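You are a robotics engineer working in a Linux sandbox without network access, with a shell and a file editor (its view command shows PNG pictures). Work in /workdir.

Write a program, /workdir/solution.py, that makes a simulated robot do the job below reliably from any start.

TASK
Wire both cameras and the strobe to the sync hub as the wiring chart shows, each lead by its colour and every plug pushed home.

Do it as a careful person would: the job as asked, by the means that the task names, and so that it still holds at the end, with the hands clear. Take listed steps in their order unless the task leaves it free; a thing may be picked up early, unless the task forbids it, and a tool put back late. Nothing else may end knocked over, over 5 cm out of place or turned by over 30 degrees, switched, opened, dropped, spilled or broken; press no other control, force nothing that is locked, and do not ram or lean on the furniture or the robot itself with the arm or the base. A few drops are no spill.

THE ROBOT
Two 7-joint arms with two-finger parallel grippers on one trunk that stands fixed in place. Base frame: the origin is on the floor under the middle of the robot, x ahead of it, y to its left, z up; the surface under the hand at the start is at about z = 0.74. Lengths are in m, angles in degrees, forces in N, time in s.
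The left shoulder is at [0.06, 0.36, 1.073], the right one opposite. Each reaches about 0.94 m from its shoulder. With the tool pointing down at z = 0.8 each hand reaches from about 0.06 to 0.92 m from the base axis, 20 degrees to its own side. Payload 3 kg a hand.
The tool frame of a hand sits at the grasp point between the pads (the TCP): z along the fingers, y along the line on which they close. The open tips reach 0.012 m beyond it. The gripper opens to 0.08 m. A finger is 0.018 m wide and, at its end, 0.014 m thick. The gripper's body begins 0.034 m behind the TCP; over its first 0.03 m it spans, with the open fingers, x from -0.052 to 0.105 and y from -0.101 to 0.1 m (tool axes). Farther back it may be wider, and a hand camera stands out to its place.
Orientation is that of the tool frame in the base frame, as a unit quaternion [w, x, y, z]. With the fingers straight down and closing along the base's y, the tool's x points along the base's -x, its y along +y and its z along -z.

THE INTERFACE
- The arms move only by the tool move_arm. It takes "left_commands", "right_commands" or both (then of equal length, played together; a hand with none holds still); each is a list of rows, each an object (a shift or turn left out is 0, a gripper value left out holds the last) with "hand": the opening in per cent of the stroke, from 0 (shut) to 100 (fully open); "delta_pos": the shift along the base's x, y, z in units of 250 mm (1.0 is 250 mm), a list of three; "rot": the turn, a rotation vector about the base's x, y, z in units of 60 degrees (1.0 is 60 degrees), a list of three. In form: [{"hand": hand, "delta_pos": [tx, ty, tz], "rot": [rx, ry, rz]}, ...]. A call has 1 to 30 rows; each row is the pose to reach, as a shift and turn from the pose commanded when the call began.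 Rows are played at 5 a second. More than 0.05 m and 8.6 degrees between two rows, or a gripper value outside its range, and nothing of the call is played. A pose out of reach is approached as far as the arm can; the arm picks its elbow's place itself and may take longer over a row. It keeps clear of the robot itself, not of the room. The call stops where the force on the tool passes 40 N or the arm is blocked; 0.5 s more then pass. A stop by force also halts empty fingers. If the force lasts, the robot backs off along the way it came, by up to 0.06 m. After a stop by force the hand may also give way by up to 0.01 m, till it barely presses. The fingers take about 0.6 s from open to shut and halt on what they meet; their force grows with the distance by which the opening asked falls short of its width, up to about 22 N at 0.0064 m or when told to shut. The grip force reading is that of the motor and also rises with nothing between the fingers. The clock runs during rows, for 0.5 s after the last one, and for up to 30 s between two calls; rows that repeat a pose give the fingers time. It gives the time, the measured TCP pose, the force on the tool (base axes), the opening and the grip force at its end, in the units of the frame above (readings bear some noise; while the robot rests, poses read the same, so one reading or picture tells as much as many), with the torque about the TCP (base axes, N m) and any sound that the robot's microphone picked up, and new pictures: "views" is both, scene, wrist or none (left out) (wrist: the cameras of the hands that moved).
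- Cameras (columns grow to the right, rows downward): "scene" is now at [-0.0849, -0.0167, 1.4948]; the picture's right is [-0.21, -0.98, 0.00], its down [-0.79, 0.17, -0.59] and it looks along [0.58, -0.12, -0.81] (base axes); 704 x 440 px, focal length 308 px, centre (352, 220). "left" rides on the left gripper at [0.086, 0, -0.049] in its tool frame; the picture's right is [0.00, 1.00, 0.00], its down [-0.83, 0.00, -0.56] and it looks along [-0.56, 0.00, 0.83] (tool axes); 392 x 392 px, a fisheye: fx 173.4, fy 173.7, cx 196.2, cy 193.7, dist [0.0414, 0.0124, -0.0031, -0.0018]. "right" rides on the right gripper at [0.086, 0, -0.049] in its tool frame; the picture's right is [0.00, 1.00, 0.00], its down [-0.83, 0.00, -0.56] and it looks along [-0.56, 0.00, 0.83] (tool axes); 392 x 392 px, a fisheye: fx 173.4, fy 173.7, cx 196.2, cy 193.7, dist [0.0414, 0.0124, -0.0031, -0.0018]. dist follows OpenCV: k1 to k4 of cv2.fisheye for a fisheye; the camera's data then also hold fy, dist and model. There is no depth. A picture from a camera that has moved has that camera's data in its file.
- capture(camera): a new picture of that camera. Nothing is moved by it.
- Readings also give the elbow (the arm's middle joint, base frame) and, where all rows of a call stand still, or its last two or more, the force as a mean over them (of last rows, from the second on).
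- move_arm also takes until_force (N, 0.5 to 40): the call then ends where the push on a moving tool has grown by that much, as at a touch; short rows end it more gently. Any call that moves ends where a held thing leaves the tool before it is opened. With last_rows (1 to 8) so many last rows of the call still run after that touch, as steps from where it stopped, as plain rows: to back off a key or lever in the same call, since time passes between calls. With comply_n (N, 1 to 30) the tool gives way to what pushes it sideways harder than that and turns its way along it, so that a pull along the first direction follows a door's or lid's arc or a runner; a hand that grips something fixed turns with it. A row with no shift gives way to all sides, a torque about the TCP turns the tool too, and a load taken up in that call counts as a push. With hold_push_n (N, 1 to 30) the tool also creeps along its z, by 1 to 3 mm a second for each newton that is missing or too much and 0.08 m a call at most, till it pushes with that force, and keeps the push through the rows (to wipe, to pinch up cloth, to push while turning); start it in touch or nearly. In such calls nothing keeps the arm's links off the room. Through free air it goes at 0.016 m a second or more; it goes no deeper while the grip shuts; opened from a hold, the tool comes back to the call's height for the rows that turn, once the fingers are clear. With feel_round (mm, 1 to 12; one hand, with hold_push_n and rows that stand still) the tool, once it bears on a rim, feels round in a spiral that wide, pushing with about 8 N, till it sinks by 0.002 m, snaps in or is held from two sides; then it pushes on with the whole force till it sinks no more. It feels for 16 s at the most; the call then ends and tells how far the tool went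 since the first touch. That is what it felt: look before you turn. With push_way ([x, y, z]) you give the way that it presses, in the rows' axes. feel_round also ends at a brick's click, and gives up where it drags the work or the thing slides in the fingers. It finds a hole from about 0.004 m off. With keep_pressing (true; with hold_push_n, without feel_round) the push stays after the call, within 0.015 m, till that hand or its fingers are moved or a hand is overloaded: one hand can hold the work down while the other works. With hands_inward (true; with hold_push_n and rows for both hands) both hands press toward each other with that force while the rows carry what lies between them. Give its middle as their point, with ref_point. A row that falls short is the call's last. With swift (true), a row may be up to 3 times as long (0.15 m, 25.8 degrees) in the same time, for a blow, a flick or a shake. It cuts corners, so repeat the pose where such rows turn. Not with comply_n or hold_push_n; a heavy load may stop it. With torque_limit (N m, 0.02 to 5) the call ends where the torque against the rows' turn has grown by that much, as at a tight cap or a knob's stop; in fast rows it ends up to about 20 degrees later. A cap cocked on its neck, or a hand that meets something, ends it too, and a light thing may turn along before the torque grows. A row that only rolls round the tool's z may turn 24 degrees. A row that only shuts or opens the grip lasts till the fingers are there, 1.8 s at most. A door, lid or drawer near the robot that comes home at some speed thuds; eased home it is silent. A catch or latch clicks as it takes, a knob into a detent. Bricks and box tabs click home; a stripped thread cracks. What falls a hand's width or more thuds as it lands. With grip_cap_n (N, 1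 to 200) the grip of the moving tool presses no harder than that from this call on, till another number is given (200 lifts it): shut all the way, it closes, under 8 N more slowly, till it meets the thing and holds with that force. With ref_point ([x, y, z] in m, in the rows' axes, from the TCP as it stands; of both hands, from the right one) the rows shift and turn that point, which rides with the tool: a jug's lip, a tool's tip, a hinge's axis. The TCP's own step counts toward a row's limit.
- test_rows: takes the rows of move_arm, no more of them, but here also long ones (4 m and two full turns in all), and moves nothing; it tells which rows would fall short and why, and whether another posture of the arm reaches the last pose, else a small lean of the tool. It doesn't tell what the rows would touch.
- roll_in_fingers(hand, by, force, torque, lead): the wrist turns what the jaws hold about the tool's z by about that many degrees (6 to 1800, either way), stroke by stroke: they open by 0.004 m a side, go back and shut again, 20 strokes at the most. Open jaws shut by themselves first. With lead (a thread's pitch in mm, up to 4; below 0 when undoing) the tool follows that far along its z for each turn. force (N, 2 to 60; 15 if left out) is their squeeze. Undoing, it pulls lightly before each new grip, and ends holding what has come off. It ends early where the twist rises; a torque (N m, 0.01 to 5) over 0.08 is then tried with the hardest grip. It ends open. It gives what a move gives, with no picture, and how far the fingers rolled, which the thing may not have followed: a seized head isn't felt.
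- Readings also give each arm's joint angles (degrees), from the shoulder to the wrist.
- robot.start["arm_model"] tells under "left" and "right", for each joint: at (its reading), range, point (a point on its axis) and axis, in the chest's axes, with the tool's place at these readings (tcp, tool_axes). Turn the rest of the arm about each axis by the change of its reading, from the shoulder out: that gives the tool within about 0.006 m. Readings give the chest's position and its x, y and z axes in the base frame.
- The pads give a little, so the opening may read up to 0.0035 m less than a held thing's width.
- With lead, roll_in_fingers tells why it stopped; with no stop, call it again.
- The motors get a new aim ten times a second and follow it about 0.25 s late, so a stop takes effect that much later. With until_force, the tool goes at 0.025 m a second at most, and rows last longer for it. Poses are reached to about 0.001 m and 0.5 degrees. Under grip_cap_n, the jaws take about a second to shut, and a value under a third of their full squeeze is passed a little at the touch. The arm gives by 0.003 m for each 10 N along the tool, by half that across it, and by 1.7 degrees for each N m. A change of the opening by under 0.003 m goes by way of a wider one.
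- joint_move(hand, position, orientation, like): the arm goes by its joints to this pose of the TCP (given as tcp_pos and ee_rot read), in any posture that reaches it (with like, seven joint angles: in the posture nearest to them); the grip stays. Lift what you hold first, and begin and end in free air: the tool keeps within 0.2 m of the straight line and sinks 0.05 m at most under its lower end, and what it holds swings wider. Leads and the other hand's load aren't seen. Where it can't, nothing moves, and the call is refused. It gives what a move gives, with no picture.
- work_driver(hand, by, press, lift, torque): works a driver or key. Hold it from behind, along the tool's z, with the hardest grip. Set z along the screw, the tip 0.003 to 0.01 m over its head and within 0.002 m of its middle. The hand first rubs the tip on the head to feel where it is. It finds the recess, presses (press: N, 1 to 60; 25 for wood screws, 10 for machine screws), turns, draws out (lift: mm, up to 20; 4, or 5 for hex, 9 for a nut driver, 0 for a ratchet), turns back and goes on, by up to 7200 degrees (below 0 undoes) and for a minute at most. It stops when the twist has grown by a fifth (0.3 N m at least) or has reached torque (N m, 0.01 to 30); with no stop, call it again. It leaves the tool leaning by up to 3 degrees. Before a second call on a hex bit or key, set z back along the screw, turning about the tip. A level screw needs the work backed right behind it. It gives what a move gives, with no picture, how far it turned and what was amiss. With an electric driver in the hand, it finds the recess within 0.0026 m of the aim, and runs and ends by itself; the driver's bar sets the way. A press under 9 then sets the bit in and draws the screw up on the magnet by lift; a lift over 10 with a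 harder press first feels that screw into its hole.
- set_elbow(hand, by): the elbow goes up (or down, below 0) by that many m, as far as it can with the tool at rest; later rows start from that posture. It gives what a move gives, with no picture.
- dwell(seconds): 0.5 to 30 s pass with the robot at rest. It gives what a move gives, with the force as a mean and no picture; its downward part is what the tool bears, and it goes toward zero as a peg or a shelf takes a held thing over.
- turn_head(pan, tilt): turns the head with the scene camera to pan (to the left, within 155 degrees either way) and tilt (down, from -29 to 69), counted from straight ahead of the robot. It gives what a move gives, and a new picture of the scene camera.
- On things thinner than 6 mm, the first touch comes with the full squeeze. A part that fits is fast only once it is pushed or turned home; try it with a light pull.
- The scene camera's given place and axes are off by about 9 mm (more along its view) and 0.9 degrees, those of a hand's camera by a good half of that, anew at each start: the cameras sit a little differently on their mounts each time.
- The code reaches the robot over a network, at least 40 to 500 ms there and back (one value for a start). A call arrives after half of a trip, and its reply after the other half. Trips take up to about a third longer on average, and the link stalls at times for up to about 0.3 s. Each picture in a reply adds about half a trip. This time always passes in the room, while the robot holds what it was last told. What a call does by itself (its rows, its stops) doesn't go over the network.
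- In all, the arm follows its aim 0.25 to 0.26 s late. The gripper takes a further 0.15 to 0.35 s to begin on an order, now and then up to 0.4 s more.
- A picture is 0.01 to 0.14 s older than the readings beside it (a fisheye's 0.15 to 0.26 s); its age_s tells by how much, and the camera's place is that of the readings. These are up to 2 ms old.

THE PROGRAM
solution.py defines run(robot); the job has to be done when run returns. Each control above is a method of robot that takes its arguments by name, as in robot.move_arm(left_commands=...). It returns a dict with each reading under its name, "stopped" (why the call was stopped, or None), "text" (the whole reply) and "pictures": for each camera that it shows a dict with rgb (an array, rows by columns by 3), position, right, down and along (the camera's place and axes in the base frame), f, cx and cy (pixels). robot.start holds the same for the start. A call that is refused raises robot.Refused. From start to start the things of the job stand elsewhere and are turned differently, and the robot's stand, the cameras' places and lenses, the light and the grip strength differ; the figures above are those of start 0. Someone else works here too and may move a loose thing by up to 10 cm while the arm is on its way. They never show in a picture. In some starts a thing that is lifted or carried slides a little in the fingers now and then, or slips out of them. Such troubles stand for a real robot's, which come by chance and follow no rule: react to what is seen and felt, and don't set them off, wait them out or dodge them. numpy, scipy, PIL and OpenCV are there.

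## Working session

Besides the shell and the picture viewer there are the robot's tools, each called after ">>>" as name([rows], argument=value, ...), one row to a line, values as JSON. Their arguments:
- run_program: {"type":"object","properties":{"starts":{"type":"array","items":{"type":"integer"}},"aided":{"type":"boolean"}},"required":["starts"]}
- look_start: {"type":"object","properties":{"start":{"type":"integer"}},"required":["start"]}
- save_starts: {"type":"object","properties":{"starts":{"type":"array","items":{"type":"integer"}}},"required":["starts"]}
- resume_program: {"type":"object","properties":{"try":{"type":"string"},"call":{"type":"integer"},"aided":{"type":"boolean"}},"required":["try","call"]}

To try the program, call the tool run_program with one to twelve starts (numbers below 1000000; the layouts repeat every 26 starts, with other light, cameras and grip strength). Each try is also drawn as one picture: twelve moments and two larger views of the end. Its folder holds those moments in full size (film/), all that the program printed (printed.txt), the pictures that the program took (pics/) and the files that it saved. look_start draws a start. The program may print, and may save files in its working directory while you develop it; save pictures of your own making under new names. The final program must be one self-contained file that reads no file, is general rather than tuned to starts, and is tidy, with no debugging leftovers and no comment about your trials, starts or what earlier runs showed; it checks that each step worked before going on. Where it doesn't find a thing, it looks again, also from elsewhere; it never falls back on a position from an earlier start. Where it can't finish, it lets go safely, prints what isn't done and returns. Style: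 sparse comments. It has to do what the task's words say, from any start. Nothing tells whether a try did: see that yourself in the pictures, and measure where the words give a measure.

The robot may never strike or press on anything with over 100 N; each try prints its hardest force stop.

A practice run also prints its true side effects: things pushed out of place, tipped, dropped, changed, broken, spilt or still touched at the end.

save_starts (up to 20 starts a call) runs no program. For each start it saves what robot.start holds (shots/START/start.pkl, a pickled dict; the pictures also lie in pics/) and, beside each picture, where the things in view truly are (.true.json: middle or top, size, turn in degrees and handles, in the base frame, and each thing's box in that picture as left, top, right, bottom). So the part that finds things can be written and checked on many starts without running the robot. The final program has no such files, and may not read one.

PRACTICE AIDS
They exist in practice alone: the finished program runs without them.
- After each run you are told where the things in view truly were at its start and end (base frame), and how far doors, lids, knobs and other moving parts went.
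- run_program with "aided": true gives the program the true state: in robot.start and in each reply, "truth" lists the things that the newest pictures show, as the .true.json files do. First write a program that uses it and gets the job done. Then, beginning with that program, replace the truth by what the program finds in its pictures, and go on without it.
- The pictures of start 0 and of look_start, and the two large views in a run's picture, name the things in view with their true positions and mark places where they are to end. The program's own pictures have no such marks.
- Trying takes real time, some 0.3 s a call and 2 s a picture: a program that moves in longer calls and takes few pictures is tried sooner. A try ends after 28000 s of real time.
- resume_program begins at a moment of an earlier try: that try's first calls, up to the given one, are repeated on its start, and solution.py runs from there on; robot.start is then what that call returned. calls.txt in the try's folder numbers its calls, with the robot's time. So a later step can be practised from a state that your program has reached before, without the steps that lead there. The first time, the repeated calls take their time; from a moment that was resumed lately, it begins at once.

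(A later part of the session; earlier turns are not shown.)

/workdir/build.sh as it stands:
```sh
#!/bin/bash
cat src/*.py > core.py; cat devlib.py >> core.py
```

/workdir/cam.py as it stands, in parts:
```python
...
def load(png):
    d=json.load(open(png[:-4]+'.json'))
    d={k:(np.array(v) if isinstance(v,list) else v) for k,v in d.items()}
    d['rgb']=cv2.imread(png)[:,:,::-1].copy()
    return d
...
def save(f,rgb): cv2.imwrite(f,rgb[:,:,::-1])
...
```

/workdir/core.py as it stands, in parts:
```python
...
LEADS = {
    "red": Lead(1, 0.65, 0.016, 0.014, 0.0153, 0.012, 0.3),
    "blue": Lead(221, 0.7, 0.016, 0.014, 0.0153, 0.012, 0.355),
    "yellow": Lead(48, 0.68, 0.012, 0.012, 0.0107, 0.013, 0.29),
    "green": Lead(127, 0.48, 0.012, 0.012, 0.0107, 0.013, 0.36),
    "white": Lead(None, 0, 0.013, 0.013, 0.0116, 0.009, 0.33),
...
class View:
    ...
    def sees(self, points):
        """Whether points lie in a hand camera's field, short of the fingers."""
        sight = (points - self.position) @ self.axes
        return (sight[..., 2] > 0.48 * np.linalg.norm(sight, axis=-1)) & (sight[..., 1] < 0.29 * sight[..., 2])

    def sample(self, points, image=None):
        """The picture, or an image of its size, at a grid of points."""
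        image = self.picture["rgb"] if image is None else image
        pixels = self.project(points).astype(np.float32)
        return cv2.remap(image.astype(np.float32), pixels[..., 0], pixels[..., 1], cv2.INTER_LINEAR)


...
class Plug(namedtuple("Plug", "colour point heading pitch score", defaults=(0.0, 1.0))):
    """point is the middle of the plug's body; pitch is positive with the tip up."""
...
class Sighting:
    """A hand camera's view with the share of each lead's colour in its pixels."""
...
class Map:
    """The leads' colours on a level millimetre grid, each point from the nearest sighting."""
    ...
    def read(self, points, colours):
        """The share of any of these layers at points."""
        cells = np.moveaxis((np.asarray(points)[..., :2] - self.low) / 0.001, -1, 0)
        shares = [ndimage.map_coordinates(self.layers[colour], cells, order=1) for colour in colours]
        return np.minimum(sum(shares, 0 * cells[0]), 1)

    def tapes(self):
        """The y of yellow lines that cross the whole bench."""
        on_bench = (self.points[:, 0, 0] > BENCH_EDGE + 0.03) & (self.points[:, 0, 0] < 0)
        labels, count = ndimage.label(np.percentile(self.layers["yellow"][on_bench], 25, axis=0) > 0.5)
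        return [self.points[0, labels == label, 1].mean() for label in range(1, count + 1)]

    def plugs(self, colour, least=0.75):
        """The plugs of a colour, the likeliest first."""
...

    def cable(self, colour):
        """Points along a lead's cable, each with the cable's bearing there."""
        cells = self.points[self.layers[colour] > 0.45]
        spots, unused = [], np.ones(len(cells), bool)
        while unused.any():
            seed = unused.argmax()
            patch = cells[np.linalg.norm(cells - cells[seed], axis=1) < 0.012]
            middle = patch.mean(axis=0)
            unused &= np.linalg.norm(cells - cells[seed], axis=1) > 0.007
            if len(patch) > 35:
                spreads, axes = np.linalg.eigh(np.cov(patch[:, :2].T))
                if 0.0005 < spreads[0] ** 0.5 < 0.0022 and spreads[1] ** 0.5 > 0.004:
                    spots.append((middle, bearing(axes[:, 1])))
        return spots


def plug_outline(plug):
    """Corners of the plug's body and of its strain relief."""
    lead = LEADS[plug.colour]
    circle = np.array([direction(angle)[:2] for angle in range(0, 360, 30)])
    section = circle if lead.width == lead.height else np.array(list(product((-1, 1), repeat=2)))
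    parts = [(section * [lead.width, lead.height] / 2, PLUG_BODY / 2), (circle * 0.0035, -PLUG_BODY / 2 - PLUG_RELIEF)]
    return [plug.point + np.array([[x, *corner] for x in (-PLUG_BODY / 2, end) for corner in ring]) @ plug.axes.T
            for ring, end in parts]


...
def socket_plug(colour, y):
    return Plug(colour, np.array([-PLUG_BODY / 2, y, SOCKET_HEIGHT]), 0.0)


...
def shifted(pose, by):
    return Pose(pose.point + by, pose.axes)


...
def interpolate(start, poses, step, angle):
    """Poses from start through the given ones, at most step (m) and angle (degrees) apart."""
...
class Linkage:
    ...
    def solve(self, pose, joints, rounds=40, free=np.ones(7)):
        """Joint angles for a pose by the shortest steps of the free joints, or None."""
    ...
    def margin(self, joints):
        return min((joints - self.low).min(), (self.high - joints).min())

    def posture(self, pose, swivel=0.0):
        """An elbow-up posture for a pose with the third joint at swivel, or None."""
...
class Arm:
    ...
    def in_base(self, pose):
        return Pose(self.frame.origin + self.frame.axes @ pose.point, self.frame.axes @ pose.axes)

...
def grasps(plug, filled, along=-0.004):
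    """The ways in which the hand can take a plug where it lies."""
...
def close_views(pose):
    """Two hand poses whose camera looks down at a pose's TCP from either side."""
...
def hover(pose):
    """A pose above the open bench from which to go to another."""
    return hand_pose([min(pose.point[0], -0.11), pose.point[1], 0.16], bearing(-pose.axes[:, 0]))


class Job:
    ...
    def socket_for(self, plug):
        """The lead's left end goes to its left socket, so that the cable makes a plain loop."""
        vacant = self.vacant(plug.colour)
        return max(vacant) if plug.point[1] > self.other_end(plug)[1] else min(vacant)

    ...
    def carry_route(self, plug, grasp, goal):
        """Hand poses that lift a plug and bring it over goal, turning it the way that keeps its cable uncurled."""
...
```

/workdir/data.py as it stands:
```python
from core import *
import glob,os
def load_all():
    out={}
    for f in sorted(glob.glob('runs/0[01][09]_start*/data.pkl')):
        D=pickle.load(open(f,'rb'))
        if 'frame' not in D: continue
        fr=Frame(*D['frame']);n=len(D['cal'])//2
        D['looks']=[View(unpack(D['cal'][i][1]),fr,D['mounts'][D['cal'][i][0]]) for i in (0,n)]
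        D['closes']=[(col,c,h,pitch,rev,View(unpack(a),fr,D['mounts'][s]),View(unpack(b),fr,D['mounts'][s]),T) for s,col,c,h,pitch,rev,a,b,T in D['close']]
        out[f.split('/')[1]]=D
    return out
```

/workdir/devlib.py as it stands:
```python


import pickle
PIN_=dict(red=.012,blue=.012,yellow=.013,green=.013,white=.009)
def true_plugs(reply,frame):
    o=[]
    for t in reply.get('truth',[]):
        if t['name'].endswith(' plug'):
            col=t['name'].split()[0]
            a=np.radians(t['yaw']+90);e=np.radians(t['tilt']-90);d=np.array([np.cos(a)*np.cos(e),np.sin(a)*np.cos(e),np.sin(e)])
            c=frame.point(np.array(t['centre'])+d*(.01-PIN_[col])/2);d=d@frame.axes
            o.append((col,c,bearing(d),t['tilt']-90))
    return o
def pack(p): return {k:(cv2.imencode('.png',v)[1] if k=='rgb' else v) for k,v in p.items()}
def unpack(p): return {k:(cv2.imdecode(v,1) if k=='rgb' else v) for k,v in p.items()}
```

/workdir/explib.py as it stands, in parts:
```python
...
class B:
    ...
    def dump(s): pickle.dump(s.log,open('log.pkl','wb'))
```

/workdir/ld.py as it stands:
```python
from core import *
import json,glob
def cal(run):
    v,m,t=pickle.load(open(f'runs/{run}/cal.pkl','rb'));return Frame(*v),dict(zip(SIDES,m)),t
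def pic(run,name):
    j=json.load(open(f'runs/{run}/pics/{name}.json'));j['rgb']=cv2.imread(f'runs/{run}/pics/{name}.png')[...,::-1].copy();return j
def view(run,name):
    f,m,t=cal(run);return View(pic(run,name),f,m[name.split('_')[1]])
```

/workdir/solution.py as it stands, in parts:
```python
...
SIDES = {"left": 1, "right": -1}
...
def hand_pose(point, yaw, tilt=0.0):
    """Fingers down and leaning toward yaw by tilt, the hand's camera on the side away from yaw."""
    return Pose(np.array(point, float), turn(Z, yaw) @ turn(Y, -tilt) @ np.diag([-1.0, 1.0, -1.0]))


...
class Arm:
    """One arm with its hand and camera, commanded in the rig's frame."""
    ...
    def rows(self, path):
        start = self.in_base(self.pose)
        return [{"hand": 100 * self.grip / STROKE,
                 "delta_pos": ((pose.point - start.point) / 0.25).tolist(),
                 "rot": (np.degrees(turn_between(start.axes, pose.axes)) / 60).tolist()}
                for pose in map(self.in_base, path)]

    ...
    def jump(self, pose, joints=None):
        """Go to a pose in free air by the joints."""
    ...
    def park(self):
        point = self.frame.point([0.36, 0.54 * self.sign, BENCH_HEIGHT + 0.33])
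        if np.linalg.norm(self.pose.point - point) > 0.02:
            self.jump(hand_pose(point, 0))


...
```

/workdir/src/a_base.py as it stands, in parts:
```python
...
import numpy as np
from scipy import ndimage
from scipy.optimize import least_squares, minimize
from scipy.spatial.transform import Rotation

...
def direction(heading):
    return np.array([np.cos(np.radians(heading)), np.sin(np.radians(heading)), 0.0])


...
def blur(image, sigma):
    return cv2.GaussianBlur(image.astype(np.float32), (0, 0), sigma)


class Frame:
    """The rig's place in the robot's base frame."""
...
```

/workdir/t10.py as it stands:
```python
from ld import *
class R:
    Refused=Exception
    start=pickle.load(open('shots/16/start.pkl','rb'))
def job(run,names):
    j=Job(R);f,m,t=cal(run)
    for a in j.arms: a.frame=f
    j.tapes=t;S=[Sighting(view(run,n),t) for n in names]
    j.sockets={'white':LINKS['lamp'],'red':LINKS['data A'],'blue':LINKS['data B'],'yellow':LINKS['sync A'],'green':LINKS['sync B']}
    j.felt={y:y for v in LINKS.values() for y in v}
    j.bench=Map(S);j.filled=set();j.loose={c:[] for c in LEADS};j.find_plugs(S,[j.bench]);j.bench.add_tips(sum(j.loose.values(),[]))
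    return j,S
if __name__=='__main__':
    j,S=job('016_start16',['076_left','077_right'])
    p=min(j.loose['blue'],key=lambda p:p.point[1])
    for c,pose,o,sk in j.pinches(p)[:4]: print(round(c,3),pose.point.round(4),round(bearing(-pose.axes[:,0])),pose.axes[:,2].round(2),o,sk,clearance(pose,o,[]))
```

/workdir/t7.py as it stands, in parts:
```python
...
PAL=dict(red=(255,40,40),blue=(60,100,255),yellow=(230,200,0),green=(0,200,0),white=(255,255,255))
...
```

```bash
cd /workdir && cat > t12.py <<'E'
from t10 import *
np.set_printoptions(precision=1,suppress=True,linewidth=150)
j,S=job('016_start16',['076_left','077_right'])
j.filled=set()
for a in j.arms: a.frame=Frame(.545,0,.74,0)
a=j.arms[1];L=a.linkage
for d,y in((.12,-.28),(.2,-.35)):
    p=Plug('green',np.array([-d,y,.007]),-90);o=Plug('green',p.point-.38*direction(-90),90);j.loose['green']=[p,o]
    g=socket_plug('green',j.socket_for(p));g=g._replace(point=g.point-.024*X)
    for grasp in grasps(p,[]):
        pose=grasp.pose(p)
        poses=[a.in_base(q) for q in [hover(pose),*close_views(pose),pose,*j.carry_route(p,grasp,g),grasp.pose(g),shifted(grasp.pose(g),.03*X)]]
        for sw in(0,25,-25):
            q=L.posture(poses[0],sw);print(d,y,grasp.flipped,sw,'start',q)
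            if q is None: continue
            for k,P in enumerate(interpolate(poses[0],poses,.025,6)):
                n=L.solve(P,q,rounds=5)
                if n is None or L.margin(n)<3 or n[3]<38: print('   fail',k,P.point*1000,q,n);break
                q=n
E
python t12.py
```

```text
0.12 -0.28 False 0 start [ 13.  -10.5   0.  160.7   0.   29.8 103. ]
   fail 12 [ 425.  -276.   755.9] [ 21.2  16.2 -10.7 157.1 -12.6   8.  113.3] [ 26.3  20.1 -12.9 156.1 -14.2   5.8 118.3]
0.12 -0.28 False 25 start [-10.1 -11.5  25.  160.5   9.8  30.2  96.1]
   fail 10 [ 439.  -306.   791.5] [-13.    9.9  15.5 156.8 -20.3  14.7 112. ] [ -7.5  13.2  11.1 156.2 -29.1  12.7 121.8]
0.12 -0.28 False -25 start [ 36.  -11.5 -25.  160.5  -9.8  30.2 109.9]
   fail 21 [ 361.5 -353.6  814.9] [ 64.5   0.7 -66.4 170.2 -33.3   9.3 106.8] [ 62.8  -0.7 -69.1 171.1 -42.4   8.9 107.4]
0.12 -0.28 True 0 start [ 12.9 -10.5   0.  160.7   0.   29.8 -77. ]
   fail 21 [ 361.5 -353.6  814.9] [  9.4   0.4 -11.8 170.  -35.5   9.7 -71.5] [  7.8  -0.4 -13.4 171.3 -40.    8.6 -74.4]
0.12 -0.28 True 25 start [-10.1 -11.5  25.  160.5   9.8  30.2 -83.9]
   fail 21 [ 361.5 -353.6  814.9] [-20.4   0.4  17.8 169.9 -36.4   9.9 -70.9] [-21.8  -0.4  16.4 171.4 -39.1   8.5 -75. ]
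0.12 -0.28 True -25 start [ 36.  -11.5 -25.  160.5  -9.8  30.2 -70.1]
   fail 21 [ 361.5 -353.6  814.9] [ 48.3   0.5 -50.5 170.1 -34.4   9.5 -72.4] [ 46.6  -0.5 -52.5 171.2 -41.3   8.8 -73.4]
0.2 -0.35 False 0 start [  2.8 -28.    0.  176.3   0.   31.6  92.8]
   fail 0 [ 345. -346.  900.] [  2.8 -28.    0.  176.3   0.   31.6  92.8] [  2.8 -28.    0.  176.3   0.   31.6  92.8]
0.2 -0.35 False 25 start [-15.1 -29.3  25.  175.5  22.   33.5  78.4]
   fail 0 [ 345. -346.  900.] [-15.1 -29.3  25.  175.5  22.   33.5  78.4] [-15.1 -29.3  25.  175.5  22.   33.5  78.4]
0.2 -0.35 False -25 start [ 20.7 -29.3 -25.  175.5 -22.   33.5 107.3]
   fail 0 [ 345. -346.  900.] [ 20.7 -29.3 -25.  175.5 -22.   33.5 107.3] [ 20.7 -29.3 -25.  175.5 -22.   33.5 107.3]
0.2 -0.35 True 0 start [  2.8 -28.    0.  176.3   0.   31.6 -87.2]
   fail 0 [ 345. -346.  900.] [  2.8 -28.    0.  176.3   0.   31.6 -87.2] [  2.8 -28.    0.  176.3   0.   31.6 -87.2]
0.2 -0.35 True 25 start [ -15.1  -29.3   25.   175.5   22.    33.5 -101.6]
   fail 0 [ 345. -346.  900.] [ -15.1  -29.3   25.   175.5   22.    33.5 -101.6] [ -15.1  -29.3   25.   175.5   22.    33.5 -101.6]
0.2 -0.35 True -25 start [ 20.7 -29.3 -25.  175.5 -22.   33.5 -72.7]
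   fail 0 [ 345. -346.  900.] [ 20.7 -29.3 -25.  175.5 -22.   33.5 -72.7] [ 20.7 -29.3 -25.  175.5 -22.   33.5 -72.7]
```

```bash
cd /workdir && python - <<'E'
import json,glob
for s in range(26):
    f=sorted(glob.glob(f'/workdir/shots/{s}/pics/*.true.json'));P=set()
    for g in f:
        T=json.load(open(g));T=T if isinstance(T,list) else T.get('things',T)
        P|={(t['name'][0],*t['centre'][:2]) for t in T if t['name'].endswith(' plug')}
    q=[p for p in P if p[1]<.4 and abs(p[2])>.22]
    if q: print(s,q)
E
cat > exp4.py <<'E'


def run(robot):
    np.set_printoptions(precision=1,suppress=True,linewidth=150)
    A=[Arm(robot,s) for s in SIDES]
    for a in A: a.park()
    a=A[0]
    for x,y,yaw in((.35,-.39,-90),(.35,-.39,90),(.28,-.3,-90),(.28,-.42,-90),(.28,-.42,90),(.42,-.42,-90)):
        P=hand_pose([x,y,.16],yaw)
        for sw in(0,-25,25):
            q=a.linkage.posture(a.in_base(P),sw)
            try: a.jump(P,q)
            except Trouble as e: print(x,y,yaw,sw,q,e);continue
            r=robot.test_rows(left_commands=a.rows([hand_pose([x,y,z],yaw) for z in(.12,.08,.04,.015)]+[hand_pose([.45,-.25,.07],yaw)]))
            print(x,y,yaw,sw,q,a.joints,a.reading['left_elbow'],r['text'][:150])
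            if sw==0 and yaw==90: robot.capture(camera='scene')
            break
    a.park()
E
cat src/*.py devlib.py exp4.py > solution.py
```

```text
0 [('r', 0.316, -0.305), ('g', 0.382, -0.443)]
3 [('g', 0.359, -0.252), ('r', 0.386, 0.375)]
6 [('r', 0.281, -0.261), ('g', 0.351, -0.386)]
8 [('r', 0.372, 0.351)]
12 [('y', 0.363, -0.253), ('g', 0.303, -0.308)]
16 [('g', 0.347, -0.326)]
17 [('g', 0.34, -0.273)]
18 [('r', 0.377, 0.367)]
23 [('g', 0.383, -0.287)]
24 [('r', 0.277, -0.222)]
25 [('g', 0.344, -0.302)]
```

>>> run_program(starts=[6], aided=true)

```text
start 6: the program ran to its end; ended at 21 s after 11 calls; force stops 0; side effects: none; picture: runs/018_start6/film.png
truly, at the start (base frame, m): red lead middle [0.288, -0.088, 0.743]; red plug middle [0.296, 0.085, 0.747], turned -2.0 degrees; red plug middle [0.281, -0.261, 0.747], turned 178.0 degrees; green lead middle [0.36, -0.183, 0.744]; green plug middle [0.375, 0.021, 0.746], turned 0.0 degrees; green plug middle [0.351, -0.386, 0.746], turned 177.0 degrees; white lead middle [0.346, 0.026, 0.743]; white plug middle [0.31, 0.209, 0.746], turned 9.0 degrees; white plug middle [0.388, -0.155, 0.746], turned -172.0 degrees; blue lead middle [0.454, -0.208, 0.743]; blue plug middle [0.419, -0.008, 0.747], turned 7.0 degrees; blue plug middle [0.489, -0.409, 0.747], turned -170.0 degrees; yellow lead middle [0.444, -0.023, 0.744]; yellow plug middle [0.45, 0.151, 0.746], turned -2.0 degrees; yellow plug middle [0.427, -0.196, 0.746], turned 173.0 degrees; wiring chart middle [0.774, 0.054, 0.873], turned -82.0 degrees
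truly, at the end (base frame, m): red lead middle [0.288, -0.088, 0.743]; red plug middle [0.296, 0.085, 0.747], turned -2.0 degrees; red plug middle [0.281, -0.261, 0.747], turned 178.0 degrees; green lead middle [0.36, -0.183, 0.744]; green plug middle [0.375, 0.021, 0.746], turned 0.0 degrees; green plug middle [0.351, -0.386, 0.746], turned 177.0 degrees; white lead middle [0.346, 0.026, 0.743]; white plug middle [0.31, 0.209, 0.746], turned 9.0 degrees; white plug middle [0.388, -0.155, 0.746], turned -172.0 degrees; blue lead middle [0.454, -0.208, 0.743]; blue plug middle [0.419, -0.008, 0.747], turned 7.0 degrees; blue plug middle [0.489, -0.409, 0.747], turned -170.0 degrees; yellow lead middle [0.444, -0.023, 0.744]; yellow plug middle [0.45, 0.151, 0.746], turned -2.0 degrees; yellow plug middle [0.427, -0.196, 0.746], turned 173.0 degrees; camera module middle [0.415, 0.485, 0.761], turned -76.0 degrees
0.35 -0.39 -90 0 [ 68.8  66.3   0.   38.4   0.   75.3 -21.2] [ 68.4  66.9   1.5  37.4  -1.6  75.6 -20.6] [0.1775, 0.0595, 1.1245] left hand would fall short: row 4 (row 4: the arm is stretched; short by 0.017 m and 0.0 degrees; another posture of the arm reaches the last pose)
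0.35 -0.39 90 0 [  68.8   66.3    0.    38.4    0.    75.3 -201.2] [  67.1   67.     4.6   37.3   -4.2   75.7 -200. ] [0.1803, 0.061, 1.1211] left hand would fall short: row 4 (row 4: the arm is stretched; short by 0.017 m and 0.0 degrees; another posture of the arm reaches the last pose)
0.28 -0.3 -90 0 [ 71.6  36.2   0.   92.    0.   51.8 -18.4] the left arm cannot get there: it found no way there; nothing moved
0.28 -0.3 -90 -25 [ 92.1  39.4 -25.   91.   19.3  54.  -29.4] the left arm cannot get there: it found no way there; nothing moved
0.28 -0.3 -90 25 [ 51.   39.3  25.   91.  -19.3  54.   -7.5] the left arm cannot get there: it found no way there; nothing moved
0.28 -0.42 -90 0 None a pose is beyond the left arm's reach
0.28 -0.42 -90 -25 None a pose is beyond the left arm's reach
0.28 -0.42 -90 25 None a pose is beyond the left arm's reach
0.28 -0.42 90 0 None a pose is beyond the left arm's reach
0.28 -0.42 90 -25 None a pose is beyond the left arm's reach
0.28 -0.42 90 25 None a pose is beyond the left arm's reach
0.42 -0.42 -90 0 None a pose is beyond the left arm's reach
0.42 -0.42 -90 -25 None a pose is beyond the left arm's reach
0.42 -0.42 -90 25 None a pose is beyond the left arm's reach
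```

```bash
cd /workdir && cat > t13.py <<'E'
from t10 import *
from data import load_all
import cam
from t7 import PAL
cases=[]
for k,D in load_all().items():
    S=[Sighting(v) for v in D['looks']];t=Map(S,height=0).tapes();cases.append((k,[Sighting(v,t) for v in D['looks']]))
for run,names in(('016_start16',['076_left','077_right']),('016_start6',['039_left','040_right']),('016_start21',None),('016_start23',None)):
    if names is None:
        n=[l.split()[-1] for l in open(f'runs/{run}/log.txt') if 'STOCK' in l][2 if '21' in run else 1];names=[f'{int(n[:3])-1:03d}_left',n]
    cases.append((run,[Sighting(view(run,n),cal(run)[2]) for n in names]))
pickle.dump(cases,open('cases.pkl','wb'))
E
python t13.py >/dev/null; cat > t14.py <<'E'
from core import *
import cam,sys
cases=pickle.load(open('cases.pkl','rb'))
def rgbmap(S,M):
    d=[np.where(s.view.sees(M.points),np.linalg.norm(M.points-s.view.position,axis=2),9) for s in S]
    ims=[s.view.sample(M.points) for s in S];return np.where((d[0]<d[1])[...,None],*ims)
def covered(M,colour):
    out=[]
    for point, along in M.cable(colour):
        ahead = point + np.outer([-0.014, -0.01, -0.007, 0.007, 0.01, 0.014], direction(along))
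        for o in LEADS:
            hit=(M.read(ahead, [colour]) < 0.25) & (M.read(ahead, [o]) > 0.6)
            if o!=colour and hit.any(): out.append((o,ahead[hit][0]))
    return out
if __name__=='__main__':
  ims=[]
  for k,S in cases[int(sys.argv[1]):int(sys.argv[2])]:
    M=Map(S);im=cv2.resize(rgbmap(S,M)[40:340,40:850].clip(0,255).astype(np.uint8)[::-1,::-1].copy(),None,fx=1.9,fy=1.9,interpolation=cv2.INTER_CUBIC)
    txt=k
    for c in LEADS:
        H=covered(M,c)
        for o,p in H:
            u,v=(.349-p[1])*1900,(-.001-p[0])*1900;cv2.putText(im,c[0]+'<'+o[0],(int(u)-12,int(v)-10),0,.45,(0,255,255),1)
    cv2.putText(im,txt,(5,20),0,.6,(0,255,255),1);ims.append(im)
  cam.save('v/a.png',np.vstack(ims))
E
python t14.py 0 3
```

```text
(no output)
```

View /workdir/v/a.png

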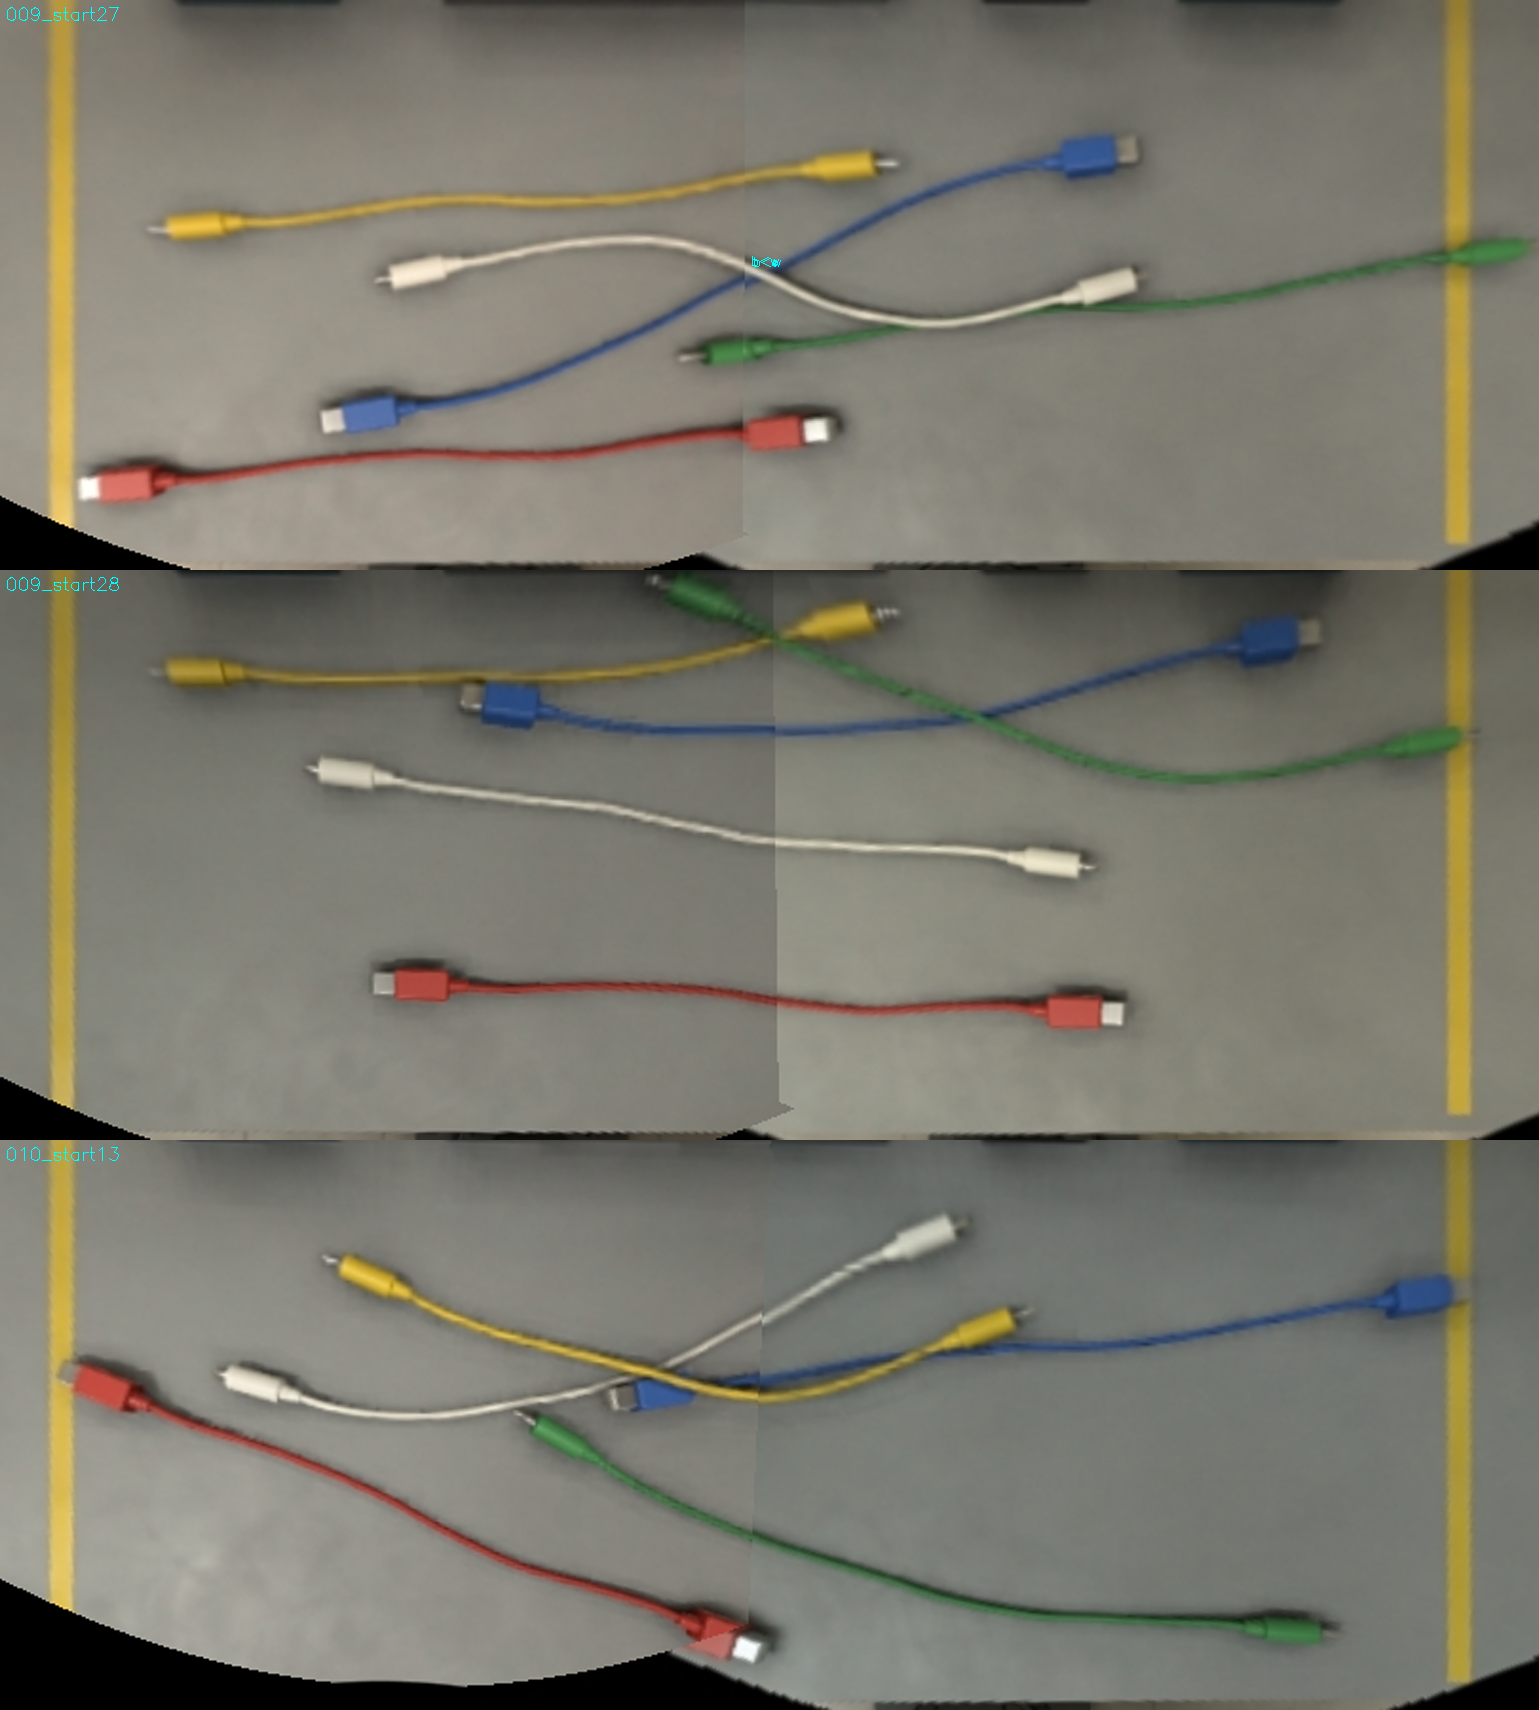

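```bash
cd /workdir && python - <<'E'
p='src/c_leads.py';s=open(p).read()
i=s.index("    def cable(self, colour):");j=s.index("def plug_outline")
s=s[:i]+'''    def trace(self, colour, ends):
        """A cable's course in 2 mm steps, from the first of its known ends (none, one or two) to the other end."""
        points, own = self.points[::2, ::2].reshape(-1, 3), blur(self.layers[colour], 1)[::2, ::2]
        shows = np.flatnonzero(own > 0.35)
        if len(shows) < 30:
            return np.zeros((0, 3))
        covered = np.minimum(blur(sum(self.layers[other] for other in LEADS), 2)[::2, ::2], 0.5)
        toll = 1 / (0.02 + own + 0.3 * covered).ravel()
        first, second, length = grid_edges(own.shape)
        graph = sparse.csr_array((length * (toll[first] + toll[second]) / 2, (first, second)), shape=2 * [own.size])

        def spread(source):
            tolls, previous = sparse.csgraph.dijkstra(graph, directed=False, indices=source, return_predecessors=True)
            return shows[np.argmax(tolls[shows] * (tolls[shows] < 600))], previous

        cells = [shows[np.linalg.norm(points[shows, :2] - end[:2], axis=1).argmin()] for end in ends]
        cells = cells or [spread(own.argmax())[0]]
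        farthest, previous = spread(cells[0])
        course = [cells[1] if len(cells) > 1 else farthest]
        while course[-1] != cells[0]:
            course.append(previous[course[-1]])
        return ndimage.gaussian_filter1d(points[course[::-1]], 2, axis=0, mode="nearest")

    def lies_under(self, courses, colour, other):
        """Whether a cable is the one that is lost to sight where it meets another."""
        if min(len(courses[colour]), len(courses[other])) < 10:
            return False
        gaps = cdist(courses[colour], courses[other])
        shares = [self.read(courses[name], [name]) for name in (colour, other)]
        shares = [share / (np.median(share) + 0.01) for share in shares]
        meetings, count = ndimage.label(gaps < 0.006)
        for rows, columns in ndimage.find_objects(meetings, count):
            if shares[0][rows].min() < min(shares[1][columns].min() - 0.1, 0.45):
                return True
        return False


@lru_cache(maxsize=None)
def grid_edges(shape):
    """The pairs of neighbouring cells in a grid and their distances."""
    cells = np.arange(np.prod(shape)).reshape(shape)
    pairs = [(cells[:, :-1], cells[:, 1:], 1), (cells[:-1], cells[1:], 1),
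             (cells[:-1, :-1], cells[1:, 1:], 2 ** 0.5), (cells[:-1, 1:], cells[1:, :-1], 2 ** 0.5)]
    return np.hstack([[a.ravel(), b.ravel()] for a, b, _ in pairs]).tolist() + \\
        [np.concatenate([np.full(a.size, length) for a, _, length in pairs])]


'''+s[j:]
s=s.replace('''    return np.hstack([[a.ravel(), b.ravel()] for a, b, _ in pairs]).tolist() + \\
        [np.concatenate([np.full(a.size, length) for a, _, length in pairs])]''','''    edges = [(a.ravel(), b.ravel(), np.full(a.size, length)) for a, b, length in pairs]
    return [np.concatenate(column) for column in zip(*edges)]''')
open(p,'w').write(s)
p='src/a_base.py';s=open(p).read()
s=s.replace("from scipy import ndimage\n","from scipy import ndimage, sparse\n").replace("from scipy.spatial.transform","from scipy.spatial.distance import cdist\nfrom scipy.spatial.transform")
open(p,'w').write(s)
E
./build.sh; cat > t14.py <<'E'
from core import *
import cam,sys,time
cases=pickle.load(open('cases.pkl','rb'))
def rgbmap(S,M):
    d=[np.where(s.view.sees(M.points),np.linalg.norm(M.points-s.view.position,axis=2),9) for s in S]
    ims=[s.view.sample(M.points) for s in S];return np.where((d[0]<d[1])[...,None],*ims)
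def drawmap(S,M,C,txt,k=1.0):
    im=cv2.resize(rgbmap(S,M)[40:340,40:850].clip(0,255).astype(np.uint8)[::-1,::-1].copy(),None,fx=k,fy=k,interpolation=cv2.INTER_CUBIC)
    for c in C:
        for p in C[c][::6]: cv2.circle(im,(int((.3495-p[1])*1000*k),int((-.0005-p[0])*1000*k)),1,(255,0,255),-1)
    cv2.putText(im,txt,(5,int(292*k)),0,.55,(0,0,0),2);return im
if __name__=='__main__':
  ims=[]
  for k,S in cases[int(sys.argv[1]):int(sys.argv[2])]:
    M=Map(S);P={c:[p.point for p in M.plugs(c)[:2]] for c in LEADS};t=time.time()
    C={c:M.trace(c,P[c]) for c in LEADS};dt=time.time()-t
    txt=k+' '+' '.join(f'{a[0]}<{b[0]}' for a in LEADS for b in LEADS if a!=b and M.lies_under(C,a,b))
    print(txt,round(dt,2));ims.append(drawmap(S,M,C,txt))
  cam.save('v/a.png',np.vstack([np.hstack(ims[i:i+2]) for i in range(0,len(ims),2)]))
E
python t14.py 0 12
```

```text
009_start27 b<w g<w 0.34
009_start28 b<g 0.24
010_start13 b<y w<b w<y 0.26
010_start16 r<g b<y 0.33
010_start17 g<r 0.31
010_start24 g<b w<y 0.24
010_start5 r<y r<g b<y g<y w<y 0.24
010_start7 y<w w<y 0.32
016_start16 r<g w<y 0.23
016_start6 b<y w<g 0.24
016_start21 g<y w<y 0.24
016_start23 b<y w<y 0.24
```

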